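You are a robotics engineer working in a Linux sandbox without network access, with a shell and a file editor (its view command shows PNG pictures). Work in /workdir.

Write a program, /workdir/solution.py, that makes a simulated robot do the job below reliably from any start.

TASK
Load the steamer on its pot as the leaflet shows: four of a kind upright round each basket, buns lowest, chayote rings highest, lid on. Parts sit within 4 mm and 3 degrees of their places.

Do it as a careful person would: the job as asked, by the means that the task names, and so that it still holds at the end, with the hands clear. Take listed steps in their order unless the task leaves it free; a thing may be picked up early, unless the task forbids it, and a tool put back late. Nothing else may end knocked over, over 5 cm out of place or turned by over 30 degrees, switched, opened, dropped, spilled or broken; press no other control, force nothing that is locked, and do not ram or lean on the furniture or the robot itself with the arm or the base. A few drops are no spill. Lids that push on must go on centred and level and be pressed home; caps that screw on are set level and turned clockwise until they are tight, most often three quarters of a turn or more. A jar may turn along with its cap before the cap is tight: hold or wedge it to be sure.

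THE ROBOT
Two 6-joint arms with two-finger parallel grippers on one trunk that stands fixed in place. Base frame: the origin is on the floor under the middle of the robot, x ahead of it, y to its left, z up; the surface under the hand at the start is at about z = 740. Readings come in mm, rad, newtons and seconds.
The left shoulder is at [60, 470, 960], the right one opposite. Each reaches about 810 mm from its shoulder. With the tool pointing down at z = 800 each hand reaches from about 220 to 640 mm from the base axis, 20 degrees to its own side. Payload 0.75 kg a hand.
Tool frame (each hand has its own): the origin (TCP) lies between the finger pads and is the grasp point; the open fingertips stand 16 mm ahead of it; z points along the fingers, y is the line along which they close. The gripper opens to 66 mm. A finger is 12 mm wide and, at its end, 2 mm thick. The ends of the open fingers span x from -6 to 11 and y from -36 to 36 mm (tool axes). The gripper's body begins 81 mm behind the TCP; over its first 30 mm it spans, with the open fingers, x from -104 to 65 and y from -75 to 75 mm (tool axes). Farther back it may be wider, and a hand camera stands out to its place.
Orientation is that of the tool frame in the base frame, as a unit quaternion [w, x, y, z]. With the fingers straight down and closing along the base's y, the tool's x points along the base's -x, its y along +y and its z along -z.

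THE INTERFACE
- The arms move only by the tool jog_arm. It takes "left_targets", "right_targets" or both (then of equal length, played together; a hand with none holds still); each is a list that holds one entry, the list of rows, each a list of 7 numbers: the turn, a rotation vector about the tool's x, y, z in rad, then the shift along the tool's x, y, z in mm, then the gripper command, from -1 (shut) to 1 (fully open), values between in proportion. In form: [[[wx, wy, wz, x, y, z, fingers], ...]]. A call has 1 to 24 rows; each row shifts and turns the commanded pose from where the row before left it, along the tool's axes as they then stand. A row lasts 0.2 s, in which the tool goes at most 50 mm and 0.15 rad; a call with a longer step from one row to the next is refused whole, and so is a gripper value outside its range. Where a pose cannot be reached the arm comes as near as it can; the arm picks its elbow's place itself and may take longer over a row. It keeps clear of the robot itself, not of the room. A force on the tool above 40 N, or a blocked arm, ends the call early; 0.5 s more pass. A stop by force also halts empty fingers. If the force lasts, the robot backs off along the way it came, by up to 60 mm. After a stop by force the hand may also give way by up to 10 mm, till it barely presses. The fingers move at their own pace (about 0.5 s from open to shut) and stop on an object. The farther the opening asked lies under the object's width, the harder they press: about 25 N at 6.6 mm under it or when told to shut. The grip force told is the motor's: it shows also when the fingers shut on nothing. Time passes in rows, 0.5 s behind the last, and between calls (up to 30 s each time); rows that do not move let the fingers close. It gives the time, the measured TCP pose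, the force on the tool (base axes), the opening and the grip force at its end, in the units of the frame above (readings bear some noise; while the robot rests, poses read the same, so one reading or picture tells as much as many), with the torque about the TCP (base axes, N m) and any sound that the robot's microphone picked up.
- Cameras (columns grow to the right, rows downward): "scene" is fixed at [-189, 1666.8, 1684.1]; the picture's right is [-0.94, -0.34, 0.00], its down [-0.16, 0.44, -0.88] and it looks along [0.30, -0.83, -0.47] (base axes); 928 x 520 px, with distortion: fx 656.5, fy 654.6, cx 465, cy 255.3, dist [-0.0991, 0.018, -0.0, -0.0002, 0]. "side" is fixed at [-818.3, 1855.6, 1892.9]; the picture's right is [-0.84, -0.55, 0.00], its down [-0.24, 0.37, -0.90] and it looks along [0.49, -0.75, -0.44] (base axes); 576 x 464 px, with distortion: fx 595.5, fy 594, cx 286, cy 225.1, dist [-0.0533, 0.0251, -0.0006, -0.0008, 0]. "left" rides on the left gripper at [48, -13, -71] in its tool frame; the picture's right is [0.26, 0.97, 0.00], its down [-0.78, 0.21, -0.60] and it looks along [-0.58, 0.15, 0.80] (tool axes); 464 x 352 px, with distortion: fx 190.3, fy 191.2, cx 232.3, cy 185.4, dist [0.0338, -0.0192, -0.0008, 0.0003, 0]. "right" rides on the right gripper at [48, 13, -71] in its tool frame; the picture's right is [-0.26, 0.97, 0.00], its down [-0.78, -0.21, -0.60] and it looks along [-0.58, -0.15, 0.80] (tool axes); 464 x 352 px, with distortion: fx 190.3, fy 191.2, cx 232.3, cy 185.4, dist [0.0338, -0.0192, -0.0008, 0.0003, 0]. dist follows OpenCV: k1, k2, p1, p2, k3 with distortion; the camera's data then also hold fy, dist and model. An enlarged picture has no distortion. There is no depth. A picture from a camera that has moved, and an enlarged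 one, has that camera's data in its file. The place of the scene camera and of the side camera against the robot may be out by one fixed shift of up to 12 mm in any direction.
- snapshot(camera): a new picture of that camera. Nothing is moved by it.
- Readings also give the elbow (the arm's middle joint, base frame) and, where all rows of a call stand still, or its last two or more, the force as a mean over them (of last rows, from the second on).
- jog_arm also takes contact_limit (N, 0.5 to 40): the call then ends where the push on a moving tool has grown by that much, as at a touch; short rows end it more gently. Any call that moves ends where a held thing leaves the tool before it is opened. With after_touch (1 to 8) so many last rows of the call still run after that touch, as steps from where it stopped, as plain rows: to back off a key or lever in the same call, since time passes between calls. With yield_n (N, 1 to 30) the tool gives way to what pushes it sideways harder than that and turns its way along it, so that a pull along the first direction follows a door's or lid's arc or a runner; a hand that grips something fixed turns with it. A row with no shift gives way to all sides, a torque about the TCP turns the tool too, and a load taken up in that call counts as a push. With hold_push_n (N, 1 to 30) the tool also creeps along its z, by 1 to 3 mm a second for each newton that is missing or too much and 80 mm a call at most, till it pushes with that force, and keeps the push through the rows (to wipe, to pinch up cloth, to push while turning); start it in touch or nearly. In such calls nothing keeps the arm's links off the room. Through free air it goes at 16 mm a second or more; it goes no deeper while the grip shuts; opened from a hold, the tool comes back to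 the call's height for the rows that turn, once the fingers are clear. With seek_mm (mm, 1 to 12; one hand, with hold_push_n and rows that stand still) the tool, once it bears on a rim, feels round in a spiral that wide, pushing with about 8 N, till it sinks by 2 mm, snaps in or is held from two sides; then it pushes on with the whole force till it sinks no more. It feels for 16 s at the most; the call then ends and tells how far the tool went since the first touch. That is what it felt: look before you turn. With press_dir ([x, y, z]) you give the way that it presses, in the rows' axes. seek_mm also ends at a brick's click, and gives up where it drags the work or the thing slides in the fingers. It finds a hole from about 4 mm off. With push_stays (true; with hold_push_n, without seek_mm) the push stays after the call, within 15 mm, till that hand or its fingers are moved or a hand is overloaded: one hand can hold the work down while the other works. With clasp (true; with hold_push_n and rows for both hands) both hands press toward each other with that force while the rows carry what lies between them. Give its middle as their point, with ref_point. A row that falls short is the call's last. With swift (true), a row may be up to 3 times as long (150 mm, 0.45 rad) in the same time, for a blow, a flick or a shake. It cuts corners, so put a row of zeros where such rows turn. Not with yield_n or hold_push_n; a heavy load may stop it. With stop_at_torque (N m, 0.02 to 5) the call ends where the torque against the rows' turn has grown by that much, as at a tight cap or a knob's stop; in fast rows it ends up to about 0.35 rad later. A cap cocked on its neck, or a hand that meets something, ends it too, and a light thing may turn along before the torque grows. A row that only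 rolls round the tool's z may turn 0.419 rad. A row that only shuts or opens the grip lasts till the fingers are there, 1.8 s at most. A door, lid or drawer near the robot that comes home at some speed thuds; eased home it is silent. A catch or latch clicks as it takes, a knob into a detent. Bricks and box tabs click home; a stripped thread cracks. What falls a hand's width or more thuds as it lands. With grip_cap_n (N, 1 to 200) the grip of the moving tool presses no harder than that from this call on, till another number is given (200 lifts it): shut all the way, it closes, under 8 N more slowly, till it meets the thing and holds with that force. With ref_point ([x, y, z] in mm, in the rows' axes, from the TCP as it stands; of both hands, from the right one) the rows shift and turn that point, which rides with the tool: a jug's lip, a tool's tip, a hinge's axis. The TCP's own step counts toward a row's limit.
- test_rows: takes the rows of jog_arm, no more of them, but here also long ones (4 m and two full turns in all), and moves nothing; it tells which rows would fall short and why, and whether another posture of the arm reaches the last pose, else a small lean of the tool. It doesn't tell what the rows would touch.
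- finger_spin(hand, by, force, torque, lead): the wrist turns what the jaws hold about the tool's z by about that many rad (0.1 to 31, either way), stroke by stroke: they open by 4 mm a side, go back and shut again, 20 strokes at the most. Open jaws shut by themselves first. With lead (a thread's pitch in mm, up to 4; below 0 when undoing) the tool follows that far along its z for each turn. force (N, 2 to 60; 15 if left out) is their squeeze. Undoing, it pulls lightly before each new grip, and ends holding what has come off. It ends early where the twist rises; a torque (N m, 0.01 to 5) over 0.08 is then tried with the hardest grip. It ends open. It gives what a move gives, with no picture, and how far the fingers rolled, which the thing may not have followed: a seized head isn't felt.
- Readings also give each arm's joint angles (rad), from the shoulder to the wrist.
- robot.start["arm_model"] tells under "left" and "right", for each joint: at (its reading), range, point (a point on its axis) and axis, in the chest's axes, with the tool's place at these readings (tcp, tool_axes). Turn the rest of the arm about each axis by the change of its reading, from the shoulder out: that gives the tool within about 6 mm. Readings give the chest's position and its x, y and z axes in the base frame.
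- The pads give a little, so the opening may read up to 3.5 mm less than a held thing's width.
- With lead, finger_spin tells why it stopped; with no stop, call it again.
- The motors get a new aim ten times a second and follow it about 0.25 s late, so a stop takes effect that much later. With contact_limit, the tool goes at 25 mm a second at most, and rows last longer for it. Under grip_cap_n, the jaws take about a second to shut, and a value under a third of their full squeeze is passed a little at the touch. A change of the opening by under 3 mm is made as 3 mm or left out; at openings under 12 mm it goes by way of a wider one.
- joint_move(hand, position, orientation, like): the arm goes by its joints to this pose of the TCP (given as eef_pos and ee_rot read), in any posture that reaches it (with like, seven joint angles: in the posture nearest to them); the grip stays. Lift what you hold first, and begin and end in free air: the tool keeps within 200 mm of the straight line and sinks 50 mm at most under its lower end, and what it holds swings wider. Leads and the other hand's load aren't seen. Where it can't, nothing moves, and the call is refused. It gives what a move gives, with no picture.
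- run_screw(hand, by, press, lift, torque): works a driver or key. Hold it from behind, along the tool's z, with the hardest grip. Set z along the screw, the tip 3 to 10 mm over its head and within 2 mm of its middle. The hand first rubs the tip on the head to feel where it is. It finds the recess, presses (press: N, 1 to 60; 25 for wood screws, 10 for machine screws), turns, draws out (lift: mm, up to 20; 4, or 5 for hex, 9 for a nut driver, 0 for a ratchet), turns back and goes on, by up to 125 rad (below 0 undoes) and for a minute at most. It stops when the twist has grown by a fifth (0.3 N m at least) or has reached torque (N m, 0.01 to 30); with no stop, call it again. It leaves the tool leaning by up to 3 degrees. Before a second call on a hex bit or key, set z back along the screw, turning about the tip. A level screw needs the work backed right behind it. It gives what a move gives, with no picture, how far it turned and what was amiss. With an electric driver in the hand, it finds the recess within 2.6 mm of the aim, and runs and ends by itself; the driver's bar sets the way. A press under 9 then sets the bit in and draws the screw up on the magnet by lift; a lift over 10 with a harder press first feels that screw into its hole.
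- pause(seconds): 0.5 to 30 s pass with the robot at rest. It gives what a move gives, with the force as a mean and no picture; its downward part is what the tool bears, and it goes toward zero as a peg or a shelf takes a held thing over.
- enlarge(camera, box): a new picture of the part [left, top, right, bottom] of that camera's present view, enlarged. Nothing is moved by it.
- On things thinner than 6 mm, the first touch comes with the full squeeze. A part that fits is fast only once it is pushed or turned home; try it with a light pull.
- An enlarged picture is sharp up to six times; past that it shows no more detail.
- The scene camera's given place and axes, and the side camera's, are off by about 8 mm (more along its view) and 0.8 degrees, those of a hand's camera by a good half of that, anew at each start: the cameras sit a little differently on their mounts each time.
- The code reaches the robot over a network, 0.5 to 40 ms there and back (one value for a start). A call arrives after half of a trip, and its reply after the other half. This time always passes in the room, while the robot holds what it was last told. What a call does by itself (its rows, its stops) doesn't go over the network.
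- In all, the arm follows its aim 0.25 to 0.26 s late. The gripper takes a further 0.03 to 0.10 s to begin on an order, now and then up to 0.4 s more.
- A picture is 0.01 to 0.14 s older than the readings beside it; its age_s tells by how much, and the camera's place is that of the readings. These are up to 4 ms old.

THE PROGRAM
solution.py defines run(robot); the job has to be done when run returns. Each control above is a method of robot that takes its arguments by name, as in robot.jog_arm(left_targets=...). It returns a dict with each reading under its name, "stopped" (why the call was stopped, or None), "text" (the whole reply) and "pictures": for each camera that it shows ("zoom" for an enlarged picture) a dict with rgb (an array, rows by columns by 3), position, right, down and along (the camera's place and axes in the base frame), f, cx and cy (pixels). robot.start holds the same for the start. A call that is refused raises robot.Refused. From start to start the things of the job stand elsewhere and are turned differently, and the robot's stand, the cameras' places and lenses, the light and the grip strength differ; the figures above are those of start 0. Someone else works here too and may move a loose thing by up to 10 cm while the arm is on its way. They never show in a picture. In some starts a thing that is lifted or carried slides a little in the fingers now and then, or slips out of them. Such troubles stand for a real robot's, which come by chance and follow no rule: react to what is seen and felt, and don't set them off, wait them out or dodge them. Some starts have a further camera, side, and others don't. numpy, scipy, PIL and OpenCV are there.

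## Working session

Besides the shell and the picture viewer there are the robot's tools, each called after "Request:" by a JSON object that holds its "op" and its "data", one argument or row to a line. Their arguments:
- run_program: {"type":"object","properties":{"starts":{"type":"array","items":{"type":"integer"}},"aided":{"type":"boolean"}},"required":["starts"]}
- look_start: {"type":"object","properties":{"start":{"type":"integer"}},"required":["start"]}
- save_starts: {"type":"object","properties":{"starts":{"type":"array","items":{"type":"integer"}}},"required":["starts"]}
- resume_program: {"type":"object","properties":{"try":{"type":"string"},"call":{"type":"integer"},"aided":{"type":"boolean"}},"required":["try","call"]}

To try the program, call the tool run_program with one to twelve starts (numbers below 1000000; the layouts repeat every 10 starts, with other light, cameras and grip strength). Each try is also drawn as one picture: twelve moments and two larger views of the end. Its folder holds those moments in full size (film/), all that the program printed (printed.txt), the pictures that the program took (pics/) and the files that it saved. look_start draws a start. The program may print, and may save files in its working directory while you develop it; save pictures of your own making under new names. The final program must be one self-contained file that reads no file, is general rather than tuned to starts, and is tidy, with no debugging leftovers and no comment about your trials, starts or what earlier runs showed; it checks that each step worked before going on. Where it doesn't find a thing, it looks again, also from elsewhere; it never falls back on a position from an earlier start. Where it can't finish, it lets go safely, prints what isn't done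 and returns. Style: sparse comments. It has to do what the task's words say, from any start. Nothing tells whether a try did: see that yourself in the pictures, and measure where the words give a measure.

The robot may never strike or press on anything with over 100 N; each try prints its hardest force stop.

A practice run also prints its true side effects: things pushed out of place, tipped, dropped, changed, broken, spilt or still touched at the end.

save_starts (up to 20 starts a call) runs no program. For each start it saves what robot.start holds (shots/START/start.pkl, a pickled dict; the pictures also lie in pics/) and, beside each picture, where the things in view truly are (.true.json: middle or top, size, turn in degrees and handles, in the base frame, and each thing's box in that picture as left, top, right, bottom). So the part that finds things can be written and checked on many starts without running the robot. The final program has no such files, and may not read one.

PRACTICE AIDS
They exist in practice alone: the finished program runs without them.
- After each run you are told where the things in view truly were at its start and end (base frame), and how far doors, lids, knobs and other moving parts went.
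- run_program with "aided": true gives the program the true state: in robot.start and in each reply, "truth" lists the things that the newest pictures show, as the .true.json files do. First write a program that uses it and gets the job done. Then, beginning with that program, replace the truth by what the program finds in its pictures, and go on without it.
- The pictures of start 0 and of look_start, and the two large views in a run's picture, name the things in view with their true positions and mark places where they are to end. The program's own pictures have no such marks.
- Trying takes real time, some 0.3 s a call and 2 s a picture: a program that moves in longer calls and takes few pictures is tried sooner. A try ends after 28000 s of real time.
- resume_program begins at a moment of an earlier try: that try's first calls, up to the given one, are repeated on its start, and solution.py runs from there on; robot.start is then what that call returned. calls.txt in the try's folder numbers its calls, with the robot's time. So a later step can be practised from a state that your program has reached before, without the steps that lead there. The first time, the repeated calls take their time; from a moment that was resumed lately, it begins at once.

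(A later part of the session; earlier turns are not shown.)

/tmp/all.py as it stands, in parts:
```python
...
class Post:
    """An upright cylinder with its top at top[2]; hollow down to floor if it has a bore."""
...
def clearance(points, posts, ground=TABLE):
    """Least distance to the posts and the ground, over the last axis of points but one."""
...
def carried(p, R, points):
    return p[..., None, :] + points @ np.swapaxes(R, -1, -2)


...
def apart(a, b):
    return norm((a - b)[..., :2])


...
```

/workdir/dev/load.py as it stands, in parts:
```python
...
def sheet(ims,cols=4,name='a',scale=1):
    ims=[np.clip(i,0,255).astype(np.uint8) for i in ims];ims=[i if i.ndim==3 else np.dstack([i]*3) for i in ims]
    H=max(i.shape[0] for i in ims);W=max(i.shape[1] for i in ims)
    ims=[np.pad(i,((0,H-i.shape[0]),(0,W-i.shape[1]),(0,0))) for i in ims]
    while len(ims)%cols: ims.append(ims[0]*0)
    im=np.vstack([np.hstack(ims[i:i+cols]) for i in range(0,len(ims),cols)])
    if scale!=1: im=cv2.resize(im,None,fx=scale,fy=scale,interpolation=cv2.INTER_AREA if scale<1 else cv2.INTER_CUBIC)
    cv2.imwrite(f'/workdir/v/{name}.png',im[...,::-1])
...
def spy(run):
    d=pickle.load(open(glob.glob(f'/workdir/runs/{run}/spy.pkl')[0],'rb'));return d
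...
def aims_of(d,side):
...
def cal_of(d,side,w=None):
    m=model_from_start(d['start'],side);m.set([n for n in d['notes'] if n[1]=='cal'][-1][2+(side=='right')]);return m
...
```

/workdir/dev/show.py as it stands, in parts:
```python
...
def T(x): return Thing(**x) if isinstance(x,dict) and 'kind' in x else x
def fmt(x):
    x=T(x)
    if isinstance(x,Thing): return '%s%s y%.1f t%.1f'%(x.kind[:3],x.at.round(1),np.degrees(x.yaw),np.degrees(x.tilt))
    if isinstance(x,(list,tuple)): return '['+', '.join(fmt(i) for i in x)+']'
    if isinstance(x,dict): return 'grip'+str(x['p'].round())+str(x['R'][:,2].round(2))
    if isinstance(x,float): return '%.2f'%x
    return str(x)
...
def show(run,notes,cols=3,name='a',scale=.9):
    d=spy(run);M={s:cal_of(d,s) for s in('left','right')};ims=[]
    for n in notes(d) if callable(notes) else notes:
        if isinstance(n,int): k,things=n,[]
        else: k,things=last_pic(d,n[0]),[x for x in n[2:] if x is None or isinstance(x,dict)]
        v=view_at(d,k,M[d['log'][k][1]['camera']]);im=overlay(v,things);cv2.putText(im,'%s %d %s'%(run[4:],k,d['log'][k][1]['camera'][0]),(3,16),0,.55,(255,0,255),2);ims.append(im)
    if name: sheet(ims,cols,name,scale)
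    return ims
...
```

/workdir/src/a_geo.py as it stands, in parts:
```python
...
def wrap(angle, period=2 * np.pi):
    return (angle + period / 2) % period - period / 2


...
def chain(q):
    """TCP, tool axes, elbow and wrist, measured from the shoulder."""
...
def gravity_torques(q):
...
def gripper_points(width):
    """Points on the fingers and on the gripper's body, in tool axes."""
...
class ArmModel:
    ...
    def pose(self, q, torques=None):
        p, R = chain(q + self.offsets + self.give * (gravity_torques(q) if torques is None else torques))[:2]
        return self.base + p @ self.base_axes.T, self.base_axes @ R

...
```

```bash
cd /workdir && python3 dev/show.py 017_start3 105 135 | cut -c1-200; python3 dev/show.py 017_start4 120 140 | cut -c1-200; cat > /tmp/w5.py <<'E'
exec(open('/workdir/dev/show.py').read().split("if __name__")[0])
def bad(d): return [n for n in d['notes'] if n[1] in('hover','examine') and n[4] is None]
ims=[]
for run,k in (('017_start3',3),('017_start4',2),('017_start0',2),('017_start8',3),('017_start6',2)):
    ims+=show(run,lambda d:bad(d)[:k],name=None)
sheet(ims[:12],3,'a',.9)
E
python3 /tmp/w5.py
```

```text
107 watch bas[551.6 109.3 862.4] y-88.6 t2.2 bas[551.  111.1 857.9] y-88.6 t0.1 pot[550.9 111.7 810.1] y91.4 t0.0
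107 done basket [ 0.13 -0.61 -0.18] 0.13 -0.06
109 examine right bun[439.4 -72.8 762. ] y0.0 t0.0 bun[439.9 -72.3 762.6] y0.0 t9.0
111 examine right bun[439.9 -72.3 762.6] y0.0 t9.0 bun[440.4 -72.5 763.4] y0.1 t8.3
112 direct left bun[440.4 -72.5 763.4] y0.0 t0.0 1 [5.45, False, -0.44]
115 hover left bun[440.4 -72.5 763.4] y0.0 t0.0 bun[429.6 -67.5 763.4] y0.0 t0.0
115 T 115 a bun is not where it was
120 examine right bun[440.4 -72.5 763.4] y0.0 t0.0 bun[440.2 -71.  762. ] y-0.1 t4.8
121 direct left bun[440.2 -71.  762. ] y0.0 t0.0 1 [5.50, False, -0.44]
125 hover left bun[440.2 -71.  762. ] y0.0 t0.0 bun[429.8 -67.5 762.1] y0.0 t2.1
125 T 125 a bun is not where it was
129 examine right bun[440.2 -71.  762. ] y0.0 t0.0 bun[440.8 -71.4 762.3] y0.0 t2.9
130 direct left bun[440.8 -71.4 762.3] y0.0 t0.0 1 [5.55, False, -0.44]
134 hover left bun[440.8 -71.4 762.3] y0.0 t0.0 bun[429.6 -67.6 762.4] y0.0 t2.1
134 T 134 a bun is not where it was
123 slot left 2 [ 0.22 -0.23 -1.87] [-0.22  0.23  4.37]
126 left bun[497.6  90.8 829.6] y0.0 t0.0 False [-1.96 -3.4  -0.28]
126 direct left bun[497.6  90.8 829.6] y0.0 t0.0 2 [7.09, True, -0.17]
129 hover left bun[497.6  90.8 829.6] y0.0 t0.0 None
129 T 129 a bun is not where it was
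131 direct left bun[497.6  90.8 829.6] y0.0 t0.0 2 [7.15, True, -0.17]
133 hover left bun[497.6  90.8 829.6] y0.0 t0.0 None
133 T 133 a bun is not where it was
135 direct left bun[497.6  90.8 829.6] y0.0 t0.0 2 [7.36, True, -0.17]
137 hover left bun[497.6  90.8 829.6] y0.0 t0.0 None
137 T 137 a bun is not where it was
137 direct left bun[497.6  90.8 829.6] y0.0 t0.0 2 [7.44, True, -0.17]
139 hover left bun[497.6  90.8 829.6] y0.0 t0.0 None
139 T 139 a bun is not where it was
```

View /workdir/v/a.png

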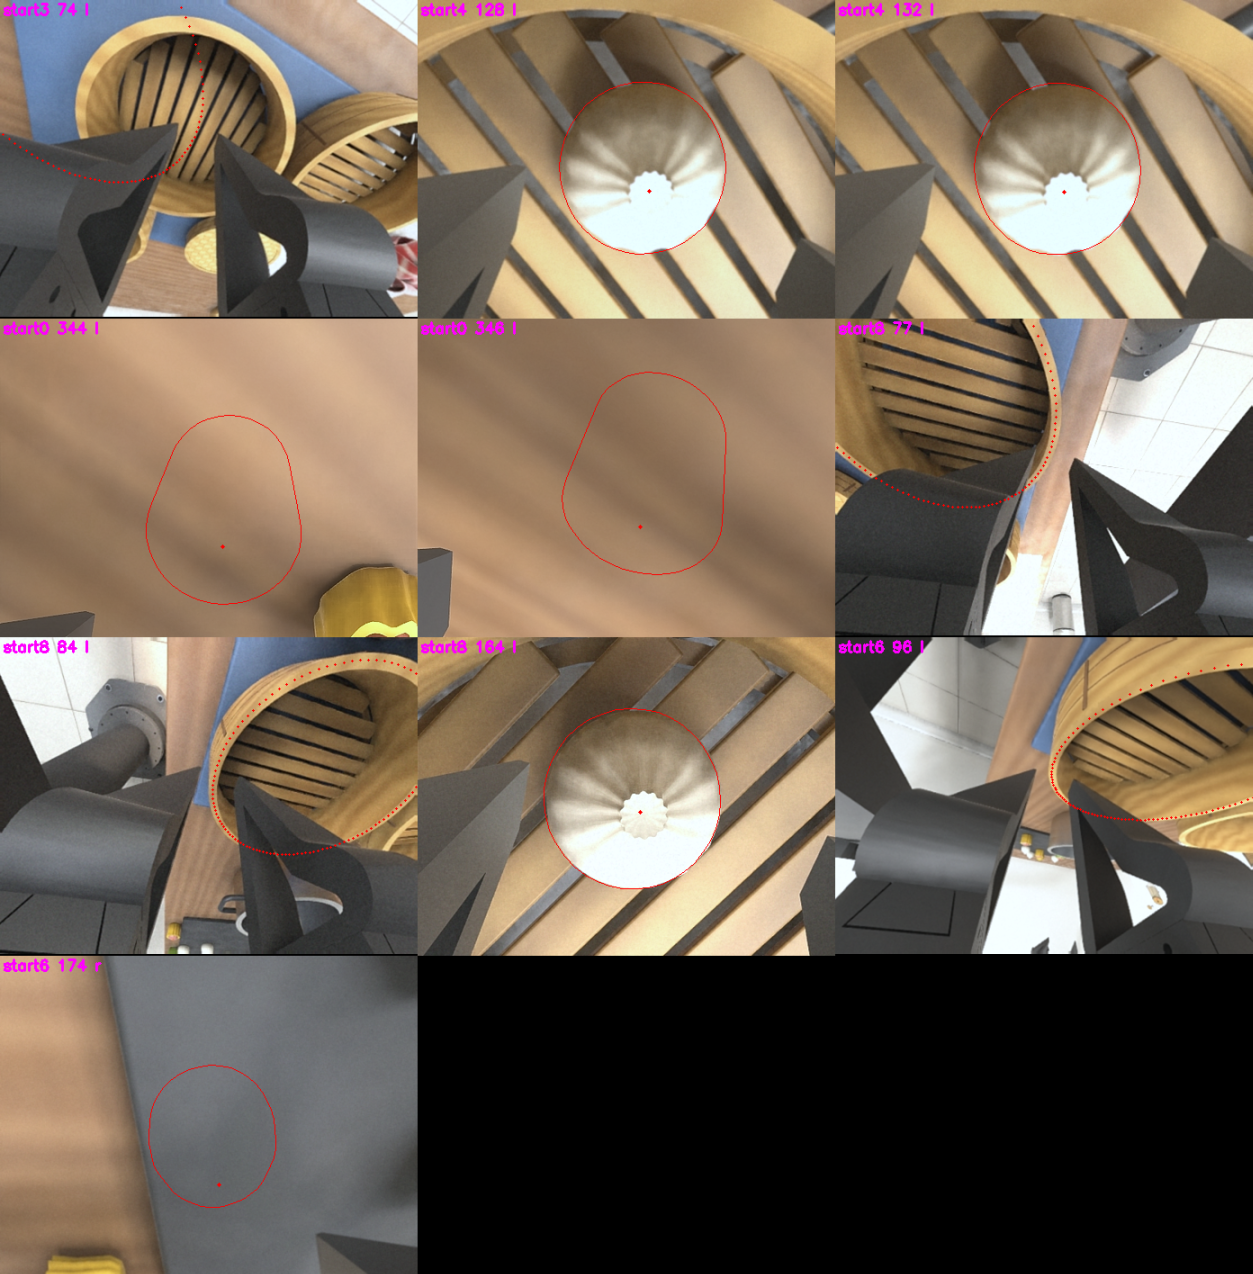

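```bash
cd /workdir && cat dev/acc.py; cat > dev/stk.py <<'E'
exec(open('/workdir/dev/show.py').read().split("if __name__")[0])
def truths(d):
    for n,(name,k,r) in enumerate(d['log']):
        if isinstance(r,dict) and r.get('truth'): yield n,(r['truth']['things'] if isinstance(r['truth'],dict) else r['truth'])
if __name__=='__main__':
  for run in sys.argv[1:]:
    d=spy(run);print(run);ev=[];last={};pot0=None
    for n,tt in truths(d):
        for t in tt:
            if 'pot' in t['name'] and pot0 is None: pot0=np.array(t['centre'])
    for n,tt in truths(d):
        for t in tt:
            c=np.array(t['centre'])
            if ('basket' in t['name'] or 'pot' in t['name']) and apart(c,pot0)<70 and min(abs(c[2]-z) for z in(775,830,878,926))<1.5:
                key=int(round(c[2]/48));val=(tuple((c-pot0)[:2].tolist()),round(float(wrap(t.get('turned',t.get('turn_deg',0)),180))))
                if last.get(key)!=val: ev.append((n,'   TRUE',key-16,*val));last[key]=val
    for n in d['notes']:
        if n[1] in('done','in'): ev.append((n[0],*[fmt(x) for x in n[1:]]))
        if n[1]=='T': ev.append((n[0],n[3][:50]))
    for e in sorted(ev,key=lambda e:e[0]): print(*e)
E
python3 dev/stk.py 017_start5 017_start8 017_start7 | cut -c1-150
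```

```text
exec(open('/workdir/dev/show.py').read().split("if __name__")[0])
def truth_at(d,n):
    k=last_pic(d,n);tr=d['log'][k][2].get('truth') or [];return tr if isinstance(tr,list) else tr['things']
KIND={'bun':'bun','dumpling':'dumpling','chayote':'chayote'}
def slots_true(pot,yaw): return np.array(pot)[:2]+37*heading(np.radians(yaw)+degrees(45,315,90))[:,:2]
if __name__=='__main__':
  for run in sys.argv[1:]:
    d=spy(run);pot=None
    for n in d['notes']:
        if n[1] in('hand','direct','slot','rim'): last={**globals().get('last',{}),n[1]:n}
        if n[1]=='left':
            tr=truth_at(d,n[0]);pot=next((t for t in tr if 'pot' in t['name']),pot)
            if not pot: continue
            S=slots_true(pot['centre'],pot['yaw']);P=T(n[2])
            c=[t for t in tr if P.kind in t['name'] and abs(t['centre'][2]-P.at[2])<12]
            if not c: print('  ?');continue
            t=min(c,key=lambda t:apart(np.array(t['centre']),P.at));e=np.array(t['centre'][:2])-S;e=e[norm(e).argmin()]
            f=lambda x:'None' if x is None else '%5.1f %5.1f %5.1f'%tuple(x)
            print(run[4:],n[0],P.kind[:3],last['slot'][2][0],'true %5.1f %5.1f'%tuple(e),'| seen',f(n[4] if not n[3] else None),'| aim',f(last['slot'][5]),'| hand',f(last['hand'][4]),'| rim',f(last['rim'][2]),'| lean %d r%.1f %s'%(np.degrees(last['direct'][5][2]),last['direct'][5][0],'redo'*last['direct'][5][1]))
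017_start5
0    TRUE 0 (0.0, 0.0) 0
99    TRUE 1 (0.0, -1.0) 0
99 in [ 0.09 -0.01  2.1 ] [-0.62 -0.47  0.03] 1.90
102 done basket [ 0.14 -0.38 -0.47] 0.10 0.23
276 the right arm was stopped in row 2 (right hand): t
352    TRUE 2 (1.0, 0.0) 0
352 in [ 0.28 -0.38  3.07] [-0.32 -0.47  0.32] 1.98
355 done basket [ 0.55 -0.32  0.42] 0.09 0.48
641    TRUE 3 (1.0, 0.0) 0
641 in [ 0.38 -0.73  4.03] [0.11 0.48 0.32] 2.73
644 done basket [ 0.3  -0.57  0.32] 0.22 0.45
688    TRUE 3 (0.0, 0.0) 0
689    TRUE 2 (0.0, 0.0) 0
689    TRUE 3 (0.0, 1.0) 0
696    TRUE 1 (0.0, 0.0) 0
696    TRUE 2 (-1.0, 2.0) 0
697 the left arm was stopped in row 2 (left hand): the
698    TRUE 3 (-3.0, 4.0) 0
707    TRUE 1 (0.0, 1.0) 0
707    TRUE 2 (-2.0, 3.0) 0
707    TRUE 3 (-4.0, 5.0) 0
710 the steamer is not where it was
716    TRUE 1 (-1.0, 1.0) 0
717    TRUE 2 (-3.0, 3.0) 0
724 the steamer has been moved
730    TRUE 3 (-4.0, 6.0) 0
733    TRUE 3 (-4.0, 5.0) 0
767 the steamer is not where it was
862 the left arm was out of reach
892 the left arm was out of reach
918 the left arm was out of reach
946 the right arm was out of reach
1019 the left arm was out of reach
1158 in [ 0.81 -0.46  2.78] [-0.01 -0.    0.04] 2.51
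1161 done lid [ 0.72  0.1  -0.68] 0.15 -0.28
017_start8
0    TRUE 0 (0.0, 0.0) 0
78 a basket is not where it was
85 a basket is not where it was
113    TRUE 1 (0.0, 1.0) 0
113 in [-0.85  0.52  3.11] [-0.73  0.03  0.18] 2.55
116 done basket [-0.09  1.12 -0.43] 0.01 0.36
165 a bun is not where it was
357    TRUE 2 (-1.0, 0.0) 0
357 in [-0.98  0.4   2.11] [-0.94  0.25  0.18] 1.71
360 done basket [-0.99  0.1  -0.16] 0.10 0.29
565    TRUE 3 (0.0, -1.0) 0
565 in [ 0.23 -0.11  3.4 ] [0.12 0.62 0.21] 2.80
568 done basket [ 0.9  -0.35 -0.71] 0.52 0.12
603 the steamer is not where it was
629 the steamer is not where it was
668    TRUE 3 (0.0, 0.0) 0
669    TRUE 3 (-1.0, 0.0) 0
670    TRUE 1 (-1.0, 1.0) 0
670    TRUE 2 (-2.0, 1.0) 0
670    TRUE 3 (-2.0, 2.0) 0
671    TRUE 3 (-3.0, 3.0) 0
673    TRUE 3 (-4.0, 3.0) 0
674    TRUE 2 (-3.0, 2.0) 0
674    TRUE 3 (-4.0, 4.0) 0
687    TRUE 2 (-3.0, 3.0) 0
688    TRUE 2 (-2.0, 3.0) 0
688    TRUE 3 (-4.0, 6.0) 0
689    TRUE 3 (-4.0, 5.0) 0
894 in [0.39 0.75 4.38] [0.9  0.47 0.26] 3.51
897 done lid [ 0.75 -1.12 -0.86] 0.52 0.27
017_start7
0    TRUE 0 (0.0, 0.0) 0
112    TRUE 0 (0.0, 1.0) 0
114    TRUE 1 (0.0, 1.0) 0
114 in [0.35 1.82 3.73] [ 1.19 -2.4  -0.17] 0.53
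117 done basket [ 0.29 -0.26  0.6 ] 0.68 -0.18
163 the left arm was out of reach
176 the left arm was out of reach
189 the left arm was out of reach
202 the left arm was out of reach
215 the left arm was out of reach
228 the left arm was out of reach
241 the left arm was out of reach
256 the left arm was out of reach
271 the left arm was out of reach
```

```bash
cd /workdir && cat > /tmp/w6.py <<'E'
exec(open('/workdir/dev/show.py').read().split("if __name__")[0])
def trace(run,a,b):
    d=spy(run);M={s:cal_of(d,s) for s in('left','right')};ev=[]
    tops=[(n[0],T(n[4])) for n in d['notes'] if n[1]=='watch'];dn=[n for n in d['notes'] if n[1]=='done' and n[0]<a]
    top=T([n for n in d['notes'] if n[1]=='watch' and n[0]<=dn[-1][0]][-1][3]);print('top',fmt(top))
    post=[Post(top.at,75)]
    for side in M:
      for n,A,q,r in aims_of(d,side):
        if a<=n<=b:
            m=M[side];p,R=m.pose(q);qq=q+m.offsets+m.give*gravity_torques(q);_,_,e,w=chain(qq);e,w=m.base+m.base_axes@e,m.base+m.base_axes@w
            s=np.linspace(0,1,31);g=clearance((w+s[:,None]*(e-w))[:,None],post,0);s2=np.linspace(0,1,21);g2=clearance((w+s2[:,None]*(p-w))[:,None],post,0)
            F,H=gripper_points(r[side+'_gripper_width']);gh=clearance(carried(p,R,H)[:,None],post,0)
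            ev.append((n,'%s rows %d p %s fore %.0f@%.2f hand-axis %.0f@%.2f housing %.0f %s F %s q %s'%(side[0],len(A),p.round(),g.min(),s[g.argmin()],g2.min(),s2[g2.argmin()],gh.min(),H[gh.argmin()].round(),np.round(r[side+'_ft_force']),q.round(1))))
    for n in d['notes']:
        if a<=n[0]<=b and n[1] in('direct','aside','T','hover','shut'): ev.append((n[0]-.5,' '.join(fmt(x) for x in n[1:])[:130]))
    for e in sorted(ev,key=lambda e:e[0]): print(*e)
trace(sys.argv[1],int(sys.argv[2]),int(sys.argv[3]))
E
python3 /tmp/w6.py 017_start8 664 690;python3 /tmp/w6.py 017_start5 685 700; python3 /tmp/w6.py 017_start5 270 278; python3 /tmp/w6.py 017_start7 158 168
```

```text
top bas[476.5  25.9 953.4] y177.4 t0.5
663.5 direct left cha[444.5  58.1 923.8] y0.0 t0.0 3 [-2.26, True, 0.17]
664 l rows 5 p [445.  55. 990.] fore 232@0.07 hand-axis 36@1.00 housing 90 [ 40.   0. -60.] F [ 7. -8.  2.] q [-0.8  0.7  0.8 -0.   1.5 -0. ]
665.5 hover left cha[444.5  58.1 923.8] y0.0 t0.0 cha[442.9  60.1 923.6] y-0.0 t2.7
666 l rows 7 p [444.  58. 947.] fore 191@0.00 hand-axis -6@1.00 housing 50 [ 40.   0. -60.] F [ 7. -7.  1.] q [-0.8  0.6  1.  -0.   1.3 -0. ]
667 l rows 2 p [445.  58. 945.] fore 188@0.00 hand-axis -8@1.00 housing 48 [ 40.   0. -60.] F [ 7. -7.  3.] q [-0.8  0.6  1.  -0.   1.3 -0. ]
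668 l rows 2 p [445.  58. 944.] fore 186@0.00 hand-axis -10@1.00 housing 46 [ 40.   0. -60.] F [ 5. -6.  5.] q [-0.8  0.6  1.  -0.   1.3 -0. ]
669 l rows 2 p [446.  57. 943.] fore 185@0.00 hand-axis -11@1.00 housing 45 [ 40.   0. -60.] F [ 6. -6.  6.] q [-0.8  0.6  1.  -0.   1.3 -0. ]
670 l rows 2 p [444.  59. 942.] fore 185@0.00 hand-axis -11@1.00 housing 45 [ 22.   0. -62.] F [ 2. -2.  5.] q [-0.8  0.6  1.  -0.   1.3 -0. ]
671 l rows 2 p [444.  59. 941.] fore 184@0.00 hand-axis -12@1.00 housing 44 [ 22.   0. -62.] F [ 4. -6.  5.] q [-0.8  0.6  1.  -0.   1.3 -0. ]
672 l rows 2 p [444.  59. 941.] fore 184@0.00 hand-axis -12@1.00 housing 44 [ 22.   0. -62.] F [ 3. -2.  3.] q [-0.8  0.6  1.  -0.   1.3 -0. ]
673 l rows 1 p [444.  59. 937.] fore 180@0.00 hand-axis -16@1.00 housing 41 [ 22.   0. -62.] F [ 5. -5.  5.] q [-0.8  0.6  1.  -0.   1.3 -0. ]
673.5 shut chayote 32.50
674 l rows 7 p [444.  59. 996.] fore 239@0.03 hand-axis 43@1.00 housing 97 [ 40.   0. -60.] F [-6.  8. -4.] q [-0.8  0.6  0.9 -0.   1.5 -0. ]
675 l rows 5 p [453.  52. 999.] fore 238@0.17 hand-axis 46@1.00 housing 99 [ 40.   0. -60.] F [-7.  8. -3.] q [-0.8  0.7  0.7 -0.   1.6 -0. ]
677 l rows 8 p [452.  53. 955.] fore 198@0.00 hand-axis 2@1.00 housing 55 [ 40.   0. -60.] F [ 6. -8.  2.] q [-0.8  0.7  0.9 -0.   1.4 -0. ]
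678 l rows 2 p [452.  53. 948.] fore 191@0.00 hand-axis -5@1.00 housing 48 [ 40.   0. -60.] F [ 6. -6.  2.] q [-0.8  0.7  0.9 -0.   1.4 -0. ]
679 l rows 1 p [451.  54. 948.] fore 191@0.00 hand-axis -5@1.00 housing 48 [ 40.   0. -60.] F [ 0. -1. -1.] q [-0.8  0.7  0.9 -0.   1.4 -0. ]
680 l rows 8 p [451.  53. 997.] fore 236@0.13 hand-axis 43@1.00 housing 96 [ 40.   0. -60.] F [-3.  5. -2.] q [-0.8  0.7  0.7 -0.   1.6 -0. ]
681.5 direct left cha[439.1  62.3 923.6] y0.0 t0.0 3 [-1.66, True, 0.09]
682 l rows 6 p [442.  60. 990.] fore 230@0.17 hand-axis 36@1.00 housing 94 [ 40.   0. -60.] F [-0.  0.  0.] q [-0.8  0.7  0.7 -0.   1.7 -0.3]
683.5 hover left cha[439.1  62.3 923.6] y0.0 t0.0 cha[440.2  62.9 923.1] y0.4 t14.6
684 l rows 8 p [442.  60. 946.] fore 192@0.03 hand-axis -7@1.00 housing 52 [ 40.   0. -60.] F [ 7. -8.  2.] q [-0.8  0.7  0.8 -0.   1.5 -0.3]
685 l rows 2 p [443.  61. 944.] fore 190@0.00 hand-axis -9@1.00 housing 50 [ 40. -24. -60.] F [ 5. -6.  3.] q [-0.8  0.7  0.9  0.   1.5 -0.3]
686 l rows 2 p [442.  62. 937.] fore 182@0.00 hand-axis -17@1.00 housing 43 [ 22. -25. -62.] F [ 5. -8.  3.] q [-0.8  0.7  0.9  0.   1.4 -0.3]
687 l rows 2 p [441.  63. 939.] fore 185@0.00 hand-axis -14@1.00 housing 45 [ 22. -25. -62.] F [-3.  3. -2.] q [-0.8  0.7  0.9  0.   1.5 -0.3]
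688 l rows 1 p [442.  62. 941.] fore 187@0.00 hand-axis -12@1.00 housing 47 [ 22. -25. -62.] F [-0.  0.  0.] q [-0.8  0.7  0.9  0.   1.5 -0.3]
688.5 shut chayote 32.80
689 l rows 7 p [ 442.   62. 1001.] fore 239@0.20 hand-axis 48@1.00 housing 105 [ 40. -24. -60.] F [-7.  8. -3.] q [-0.8  0.8  0.6  0.   1.7 -0.3]
690 l rows 1 p [ 442.   61. 1002.] fore 240@0.20 hand-axis 49@1.00 housing 106 [ 40. -24. -60.] F [ 3. -4.  1.] q [-0.8  0.8  0.6  0.   1.7 -0.3]
top bas[486.8  37.2 953. ] y7.5 t0.2
684.5 direct left cha[452.1  64.5 923.8] y0.0 t0.0 1 [-2.14, True, -0.09]
685 l rows 14 p [455.  60. 986.] fore 221@0.23 hand-axis 33@1.00 housing 91 [ 40. -24. -60.] F [-3.  3. -4.] q [-0.8  0.8  0.5  0.   1.7  1.2]
686 l rows 14 p [449.  65. 988.] fore 228@0.17 hand-axis 35@1.00 housing 95 [-22.   0. -62.] F [ 8. -8.  2.] q [-0.8  0.8  0.6  0.1  1.6  2.5]
687.5 hover left cha[452.1  64.5 923.8] y0.0 t0.0 cha[447.9  65.6 923.4] y0.1 t12.6
688 l rows 8 p [446.  65. 958.] fore 203@0.03 hand-axis 5@1.00 housing 64 [-22.   0. -62.] F [ 7. -6.  8.] q [-0.8  0.7  0.8  0.1  1.5  2.5]
689 l rows 2 p [446.  64. 956.] fore 201@0.00 hand-axis 3@1.00 housing 62 [-22.   0. -62.] F [ 2. -2. 10.] q [-0.8  0.7  0.9  0.1  1.4  2.5]
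690 l rows 2 p [446.  65. 954.] fore 199@0.00 hand-axis 1@1.00 housing 60 [-22.   0. -62.] F [ 4. -5. 17.] q [-0.8  0.7  0.9  0.1  1.4  2.5]
691 l rows 2 p [445.  65. 948.] fore 193@0.00 hand-axis -5@1.00 housing 54 [-22.   0. -62.] F [ 5. -5. 21.] q [-0.8  0.7  1.   0.1  1.4  2.5]
692 l rows 2 p [446.  64. 948.] fore 192@0.00 hand-axis -5@1.00 housing 53 [-22.   0. -62.] F [ 5. -5. 24.] q [-0.8  0.7  1.   0.1  1.3  2.5]
693 l rows 2 p [446.  65. 947.] fore 191@0.00 hand-axis -6@1.00 housing 52 [-22.   0. -62.] F [ 5. -4. 27.] q [-0.8  0.6  1.   0.1  1.3  2.5]
694 l rows 2 p [446.  65. 947.] fore 191@0.00 hand-axis -6@1.00 housing 52 [-22.   0. -62.] F [ 8. -7. 33.] q [-0.8  0.6  1.   0.1  1.3  2.5]
695 l rows 2 p [446.  65. 947.] fore 191@0.00 hand-axis -6@1.00 housing 51 [-22.   0. -62.] F [ 7. -8. 38.] q [-0.8  0.6  1.   0.1  1.3  2.5]
696 l rows 2 p [446.  65. 949.] fore 193@0.00 hand-axis -4@1.00 housing 54 [-22.   0. -62.] F [-2.  3.  0.] q [-0.8  0.6  1.   0.1  1.3  2.5]
696.5 T 697 the left arm was stopped in row 2 (left hand): the force on the tool passed its limit at 4
697 l rows 1 p [446.  64. 950.] fore 193@0.00 hand-axis -4@1.00 housing 54 [-22.   0. -62.] F [-3.  3.  0.] q [-0.8  0.6  1.   0.1  1.3  2.5]
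697 r rows 1 p [ 360. -451. 1030.] fore 510@0.00 hand-axis 436@1.00 housing 376 [-22.  76. -62.] F [ 0. -0. -0.] q [ 0.1 -0.2  1.9 -0.   1.4  0.2]
698 l rows 1 p [447.  63. 950.] fore 193@0.00 hand-axis -3@1.00 housing 53 [-22.   0. -62.] F [ 3. -4.  1.] q [-0.8  0.6  1.   0.1  1.3  2.5]
699 l rows 1 p [447.  63. 950.] fore 193@0.00 hand-axis -3@1.00 housing 53 [-22.   0. -62.] F [ 3. -3.  0.] q [-0.8  0.6  1.   0.1  1.3  2.5]
700 l rows 8 p [ 447.   63. 1000.] fore 242@0.03 hand-axis 47@1.00 housing 103 [-22. -25. -62.] F [-6.  7. -3.] q [-0.8  0.6  0.8  0.1  1.4  2.5]
top bas[486.1  37.2 857.3] y7.3 t0.1
270.5 hover right bun[ 317.3 -461.7  753.2] y0.0 t0.0 bun[ 316.9 -461.3  753.2] y-0.0 t2.1
271 r rows 7 p [ 320. -462.  766.] fore 464@0.00 hand-axis 451@0.55 housing 372 [-22.  76. -81.] F [ 0. -0.  1.] q [ 0.   0.2  2.4 -0.   0.4  0.1]
272 r rows 2 p [ 320. -461.  765.] fore 467@0.00 hand-axis 451@1.00 housing 373 [-22.  76. -62.] F [-1. -1. 14.] q [ 0.   0.2  2.5 -0.   0.4  0.1]
273 r rows 2 p [ 319. -462.  765.] fore 469@0.00 hand-axis 451@1.00 housing 374 [-22.  76. -62.] F [-5. -1. 24.] q [ 0.   0.2  2.5 -0.   0.3  0.1]
274 r rows 2 p [ 319. -462.  765.] fore 472@0.00 hand-axis 451@1.00 housing 375 [-22.  76. -62.] F [-10.  -2.  37.] q [ 0.   0.2  2.5 -0.   0.3  0.1]
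275 r rows 2 p [ 318. -462.  765.] fore 472@0.00 hand-axis 451@1.00 housing 375 [-22.  76. -62.] F [-3. -0.  8.] q [ 0.   0.2  2.5 -0.   0.2  0.1]
275.5 T 276 the right arm was stopped in row 2 (right hand): the force on the tool passed its limit at
276 l rows 1 p [506.  16. 887.] fore 210@0.00 hand-axis 29@1.00 housing 68 [-110.  -34.  -81.] F [ 4. -5.  1.] q [-0.9  0.9  0.7  0.4  1.2  2.3]
276 r rows 1 p [ 318. -462.  765.] fore 472@0.00 hand-axis 451@1.00 housing 375 [-22.  76. -62.] F [-2.  0.  8.] q [ 0.   0.2  2.5 -0.   0.2  0.1]
277 r rows 1 p [ 318. -462.  765.] fore 472@0.00 hand-axis 451@1.00 housing 375 [-22.  76. -62.] F [-0.  0.  1.] q [ 0.   0.2  2.5 -0.   0.3  0.1]
278 r rows 1 p [ 318. -462.  765.] fore 472@0.00 hand-axis 451@1.00 housing 375 [-22.  76. -62.] F [-1. -1.  0.] q [ 0.   0.2  2.5 -0.   0.3  0.1]
top bas[385.3  97.2 859.1] y173.6 t0.7
158 l rows 1 p [363. 124. 887.] fore 225@0.00 hand-axis 28@1.00 housing 86 [-22.  76. -62.] F [-1. -0. -1.] q [-0.9  0.5  1.4  0.   1.4  0. ]
159 l rows 19 p [326. -41. 932.] fore 277@0.03 hand-axis 105@1.00 housing 122 [ 22. -76. -62.] F [-3.  7. -1.] q [-1.1  0.7  1.   0.1  1.3  1.6]
160 l rows 19 p [ 239. -178.  807.] fore 220@0.27 hand-axis 215@0.45 housing 138 [ -22.  -76. -105.] F [ 1. -1.  2.] q [-1.3  1.   0.8  0.2  0.8  2.8]
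161.5 hover left bun[ 244.5 -184.5  752.4] y0.0 t0.0 bun[ 244.5 -184.5  752.5] y0.0 t2.7
162 l rows 7 p [ 240. -178.  802.] fore 216@0.27 hand-axis 214@0.40 housing 137 [ -22.  -76. -105.] F [0. 1. 3.] q [-1.3  1.   0.8  0.2  0.8  2.8]
162.5 T 163 the left arm was out of reach
163 l rows 1 p [ 240. -178.  802.] fore 216@0.27 hand-axis 214@0.40 housing 137 [ -22.  -76. -105.] F [-0.  0.  3.] q [-1.3  1.   0.8  0.2  0.8  2.8]
163 r rows 1 p [ 359. -451. 1031.] fore 602@0.00 hand-axis 503@1.00 housing 460 [-22.  76. -62.] F [-0. -0. -3.] q [ 0.1 -0.1  1.8 -0.   1.5  0.1]
164 l rows 1 p [ 240. -178.  802.] fore 217@0.27 hand-axis 214@0.40 housing 137 [ -22.  -76. -105.] F [-1.  1.  1.] q [-1.3  1.   0.8  0.2  0.8  2.8]
165 l rows 20 p [469. 146. 955.] fore 288@0.00 hand-axis 98@1.00 housing 135 [-22. -76. -62.] F [ 5. -4.  0.] q [-0.7  0.4  1.4  0.1  1.1  1.4]
166 l rows 20 p [ 361.  450. 1030.] fore 464@0.00 hand-axis 327@1.00 housing 308 [-22. -76. -62.] F [ 4. -1.  1.] q [-0.1 -0.2  1.9  0.   1.4 -0. ]
167 r rows 1 p [ 360. -451. 1031.] fore 602@0.00 hand-axis 504@1.00 housing 461 [-22.  76. -62.] F [ 0. -0.  0.] q [ 0.1 -0.1  1.8 -0.   1.5  0. ]
168 r rows 16 p [ 253. -214.  842.] fore 370@0.00 hand-axis 263@1.00 housing 205 [-110.  -34.  -81.] F [1. 1. 2.] q [ 0.8  0.1  2.3  0.5  0.5 -1.2]
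```

```bash
cd /workdir && sed -i "s/t.get('turned',t.get('turn_deg',0))/t['yaw']/" dev/stk.py && python3 dev/stk.py 017_start7 | head -12; python3 dev/acc.py 017_start8 017_start5 017_start4 | cut -c1-190;python3 dev/show.py 017_start8 570 664 | cut -c1-160
```

```text
017_start7
0    TRUE 0 (0.0, 0.0) -6
112    TRUE 0 (0.0, 1.0) -6
114    TRUE 1 (0.0, 1.0) -13
114 in [0.35 1.82 3.73] [ 1.19 -2.4  -0.17] 0.53
117 done basket [ 0.29 -0.26  0.6 ] 0.68 -0.18
163 the left arm was out of reach
176 the left arm was out of reach
189 the left arm was out of reach
202 the left arm was out of reach
215 the left arm was out of reach
228 the left arm was out of reach
start8 162 bun l true  -0.8   3.5 | seen   0.4   3.2   0.0 | aim   0.6   0.8   2.8 | hand   0.6   0.0  -0.1 | rim   0.2   0.1   0.3 | lean -24 r6.8 
start8 183 bun l true  -0.8  -0.5 | seen  -0.1  -0.4  -0.1 | aim   0.5  -0.0   2.8 | hand   0.5  -0.1  -0.1 | rim  -0.2   0.1  -0.2 | lean -24 r6.8 redo
start8 223 bun l true  -0.5   0.8 | seen   0.5   0.4  -0.2 | aim   0.2   0.7   3.4 | hand   0.5   0.1  -0.2 | rim   0.3   0.1  -0.5 | lean -19 r2.0 
start8 268 bun r true   0.5   1.2 | seen   1.0   0.9  -0.1 | aim   0.1   0.3   3.2 | hand  -0.2  -0.0   0.1 | rim  -0.0  -0.5   0.3 | lean -24 r3.3 
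start8 310 bun l true  -2.2   2.5 | seen  -2.3   2.6  -0.3 | aim  -0.1   0.2   6.2 | hand  -0.4   0.0  -0.2 | rim   0.4   0.1  -0.3 | lean 0 r3.1 
start8 328 bun l true   0.8  -0.5 | seen   0.7  -0.2  -0.4 | aim   0.4   0.0   7.7 | hand  -0.8  -0.2   0.5 | rim  -0.1  -0.0   0.1 | lean 0 r-0.8 redo
start8 407 dum l true  -4.8   3.5 | seen  -4.1   4.1   0.1 | aim  -1.1   1.6  -0.2 | hand  -0.7   0.4  -0.9 | rim   0.8  -0.4   0.4 | lean 25 r7.4 
start8 423 dum l true   0.2  -3.5 | seen   0.7  -2.4   0.1 | aim  -0.2  -0.2   2.5 | hand   0.5   0.1   0.2 | rim  -0.1  -0.2  -0.1 | lean 25 r7.3 redo
start8 439 dum l true   1.2  -1.5 | seen   1.6  -1.2  -0.0 | aim   0.1  -0.3   4.0 | hand  -0.5   0.1   0.3 | rim   0.2  -0.2   0.1 | lean 25 r7.3 redo
start8 459 dum r true  -1.5  -0.8 | seen  -1.5  -1.2  -0.2 | aim   0.2  -0.4   2.4 | hand  -1.1  -0.0   0.6 | rim  -0.6  -0.5   0.0 | lean -35 r6.6 
start8 502 dum l true  -0.5   1.8 | seen  -2.0   1.3  -0.1 | aim   0.3   0.8   3.5 | hand  -0.9  -0.0   0.1 | rim   0.0   1.0  -0.6 | lean -24 r6.9 
start8 532 dum r true  -2.2  -1.5 | seen  -1.2   1.6  -0.4 | aim  -0.2   0.0   1.2 | hand  -0.7   0.4   0.3 | rim  -0.9  -0.6  -0.0 | lean 29 r6.2 
start8 664 cha l true  -9.2   5.5 | seen  -7.5   5.0  -0.5 | aim  -0.4   0.5   9.7 | hand   0.8   0.6  -1.1 | rim   0.5  -0.3   0.7 | lean 9 r3.1 
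start8 682 cha l true -14.2   9.5 | seen  -8.3   4.8  -0.4 | aim   0.3   0.0   9.2 | hand   4.3   0.2   0.5 | rim  -4.3   4.5  -0.2 | lean 9 r-2.3 redo
start8 705 cha l true  -3.2   4.5 | seen   2.0  -1.5  -0.4 | aim  -0.2  -0.7   8.1 | hand   3.9   0.1  -0.1 | rim   0.2   1.6   0.5 | lean 5 r-1.7 redo
start8 720 cha l true  -6.2   5.5 | seen  -0.2  -1.0  -0.4 | aim  -0.2  -0.4   5.7 | hand   1.3   0.1   0.5 | rim   0.1  -0.1   0.4 | lean 5 r3.9 redo
start8 763 cha l true  -5.8   5.5 | seen  -0.8   1.0  -0.3 | aim  -0.4   0.3   3.8 | hand   1.1   0.0   0.1 | rim  -0.4   0.2  -0.1 | lean -24 r7.1 
start8 817 cha l true  -5.5   5.8 | seen  -2.2   0.5   0.0 | aim  -0.8   0.2   1.6 | hand   1.5   0.2  -0.4 | rim   0.1   0.0  -0.2 | lean -24 r5.3 
start8 861 cha l true  -3.5   4.2 | seen   0.4  -0.0   0.1 | aim  -0.4   0.4   1.2 | hand   0.3   0.1  -0.3 | rim   0.0  -0.3   0.3 | lean -24 r5.6 
start5 145 bun l true   1.8   6.2 | seen   2.5   7.4  -0.1 | aim  -0.7   0.6   2.4 | hand  -0.6   0.0   0.2 | rim  -0.4  -1.1   0.6 | lean -24 r6.7 
start5 162 bun l true   2.8  -1.8 | seen   3.0  -0.6  -0.1 | aim   0.4  -0.5   2.8 | hand  -0.6   0.1   0.6 | rim  -0.0   0.5  -0.4 | lean -24 r6.2 redo
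start5 176 bun l true   0.8  -0.8 | seen   0.8  -0.9  -0.1 | aim  -0.6   0.1   1.7 | hand  -1.4   0.1   0.3 | rim  -0.0  -0.1  -0.1 | lean -24 r6.3 redo
start5 221 bun l true  -0.8  -0.2 | seen  -0.1   0.6  -0.3 | aim  -0.1   0.7   0.9 | hand  -1.0   0.1  -0.1 | rim   0.1  -0.0   0.1 | lean -24 r5.6 
start5 263 bun l true  -1.2  -0.2 | seen  -0.8   0.5  -0.0 | aim  -0.1   0.1   2.9 | hand  -0.0  -0.1   0.3 | rim  -0.3   0.0  -1.0 | lean -24 r1.7 
start5 322 bun l true   0.2  -1.8 | seen  -0.3  -0.2  -0.3 | aim   0.2  -0.1   6.8 | hand  -0.6  -0.0  -0.0 | rim  -0.2   0.1   0.0 | lean 0 r3.3 
start5 400 dum l true  -3.2  -1.2 | seen  -3.2  -0.4   0.0 | aim   0.3  -0.7   4.2 | hand  -0.5   0.0   0.7 | rim  -0.1  -0.6   0.3 | lean -24 r7.4 
start5 415 dum l true   2.8  -2.2 | seen   1.9  -1.6   0.1 | aim  -0.5  -0.3   2.2 | hand  -0.8  -0.1   0.4 | rim  -0.2   0.1  -0.1 | lean 25 r7.3 redo
start5 458 dum l true  -0.8  -1.2 | seen  -1.0  -0.8   0.3 | aim   0.5   0.0   1.0 | hand   0.4   0.0   0.4 | rim   0.1  -0.6   0.2 | lean -24 r6.9 
start5 504 dum l true   0.8   0.2 | seen   0.4  -0.1  -0.1 | aim   0.1   0.1   2.6 | hand   0.5   0.2   0.3 | rim  -0.0   0.5  -0.1 | lean -19 r6.9 
start5 544 dum l true   0.2  -0.8 | seen  -0.2  -0.3   0.0 | aim   0.2   0.7   2.7 | hand   0.6   0.4  -0.4 | rim   0.1   0.2   0.0 | lean 5 r7.3 
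start5 561 dum l true  -0.8   1.2 | seen  -2.3   2.8   0.1 | aim  -0.3  -0.3   4.0 | hand   0.4   0.2   0.6 | rim   0.6  -0.1   0.4 | lean 0 r5.4 redo
start5 582 dum l true   2.2  -1.8 | seen  -0.1  -0.3   0.0 | aim   0.9  -0.6   2.4 | hand   0.8   0.2   0.5 | rim   0.2  -0.3   0.0 | lean 0 r5.3 redo
start5 601 dum l true   0.8  -1.2 | seen   0.3  -1.0  -0.3 | aim  -0.2  -0.6   3.1 | hand  -0.4  -0.0   0.7 | rim  -0.4   0.4   0.2 | lean -24 r6.6 redo
start5 685 cha l true  -7.8   5.2 | seen  -5.6   4.8  -0.4 | aim   0.6  -0.3   2.9 | hand   1.1  -0.1   0.0 | rim   0.1  -0.8   1.4 | lean 5 r3.8 
start5 743 cha l true  -2.8   1.2 | seen   2.8  -5.2  -0.5 | aim  -0.0  -0.1   4.8 | hand   0.6   0.1   0.7 | rim  -0.1   0.1   0.7 | lean 5 r-1.7 redo
start5 758 cha l true  -3.8   5.2 | seen   2.0  -1.5  -0.5 | aim  -0.2  -0.6   5.3 | hand   3.0   0.1   0.6 | rim   0.0   0.3  -0.2 | lean 5 r4.5 redo
start5 822 cha l true  -3.2   5.8 | seen   0.5   0.6  -0.2 | aim   0.4   0.7   3.8 | hand  -0.2   0.1   0.2 | rim   0.1   0.1   0.4 | lean -24 r7.2 
start5 1075 cha l true  -3.8   4.8 | seen  -0.0   0.0   0.1 | aim   0.5  -0.6   2.3 | hand   0.8   0.0  -0.2 | rim   0.1   0.1   0.3 | lean -24 r5.4 
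start5 1122 cha l true  -4.2   6.2 | seen  -0.5  -0.0  -0.0 | aim   0.2  -0.2   2.4 | hand   0.2   0.1   0.3 | rim  -0.1  -0.1  -0.7 | lean -24 r5.5 
start4 126 bun l true  -2.1  -3.3 | seen  -2.0  -3.4  -0.3 | aim  -0.2   0.2   4.4 | hand   0.2   0.2  -0.2 | rim  -0.5   0.0   0.9 | lean -35 r4.0 
570 examine right cha[ 523.5 -228.4  763. ] y0.0 t0.0 cha[ 521.  -229.2  764.9] y0.0 t1.0
571 aside right cha[ 521.  -229.2  764.9] y0.0 t0.0 [336.76 -53.64 753.3 ] 8.03 [0. 0. 0.] 2.50
574 hover right cha[ 521.  -229.2  764.9] y0.0 t0.0 cha[ 522.1 -227.4  765. ] y0.0 t0.0
577 down [0.63 0.43 1.28]
578 shut chayote 33.10
582 hand cha[335.  -53.3 804.4] y165.0 t0.2 cha[334.7 -53.4 803.7] y0.3 t8.8 [-0.34  0.18  0.79]
590 examine right cha[337.6 -53.9 753.3] y0.0 t0.0 cha[339.8 -52.2 749.1] y0.0 t1.4
591 direct left cha[339.8 -52.2 749.1] y0.0 t0.0 3 [3.07, False, 0.17]
596 hover left cha[339.8 -52.2 749.1] y0.0 t0.0 cha[341.4 -54.6 749. ] y-0.1 t4.8
599 down [ 0.06  0.36 -0.69]
600 shut chayote 32.00
603 hand cha[450.5  54.3 983.4] y-19.7 t0.6 cha[450.2  55.3 984.3] y0.0 t1.9 [ 0.73  0.45 -1.01]
603 T 603 the steamer is not where it was
614 check []
616 examine right cha[340.9 -55.8 752.6] y-0.0 t0.7 cha[340.5 -51.9 748.5] y0.0 t1.0
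617 direct left cha[340.5 -51.9 748.5] y0.0 t0.0 3 [3.07, False, 0.17]
622 hover left cha[340.5 -51.9 748.5] y0.0 t0.0 cha[342.  -54.5 748.6] y-0.1 t4.8
625 down [-0.1   0.46  1.04]
626 shut chayote 32.20
629 hand cha[453.3  52.7 986.6] y-19.3 t0.6 cha[453.   53.7 987.7] y0.0 t2.7 [ 0.66  0.53 -1.24]
629 T 629 the steamer is not where it was
640 check []
643 examine right cha[341.2 -53.5 752.7] y-0.4 t0.4 cha[340.6 -50.  748.5] y0.0 t1.0
644 direct left cha[340.6 -50.  748.5] y0.0 t0.0 3 [3.05, False, 0.17]
649 hover left cha[340.6 -50.  748.5] y0.0 t0.0 cha[342.2 -52.8 748.5] y-0.1 t4.0
652 down [-0.79  0.98 -0.73]
653 shut chayote 31.60
656 hand cha[451.8  54.9 982.9] y-19.7 t0.4 cha[451.5  56.  983.8] y0.0 t2.4 [ 0.8   0.56 -1.08]
656 rim [ 0.46 -0.27  0.7 ]
661 slot left 3 [ 0.36 -0.47  0.27] [-0.36  0.47  9.73]
664 left cha[444.5  58.1 923.8] y0.0 t0.0 False [-7.53  5.03 -0.46]
664 direct left cha[444.5  58.1 923.8] y0.0 t0.0 3 [-2.26, True, 0.17]
```

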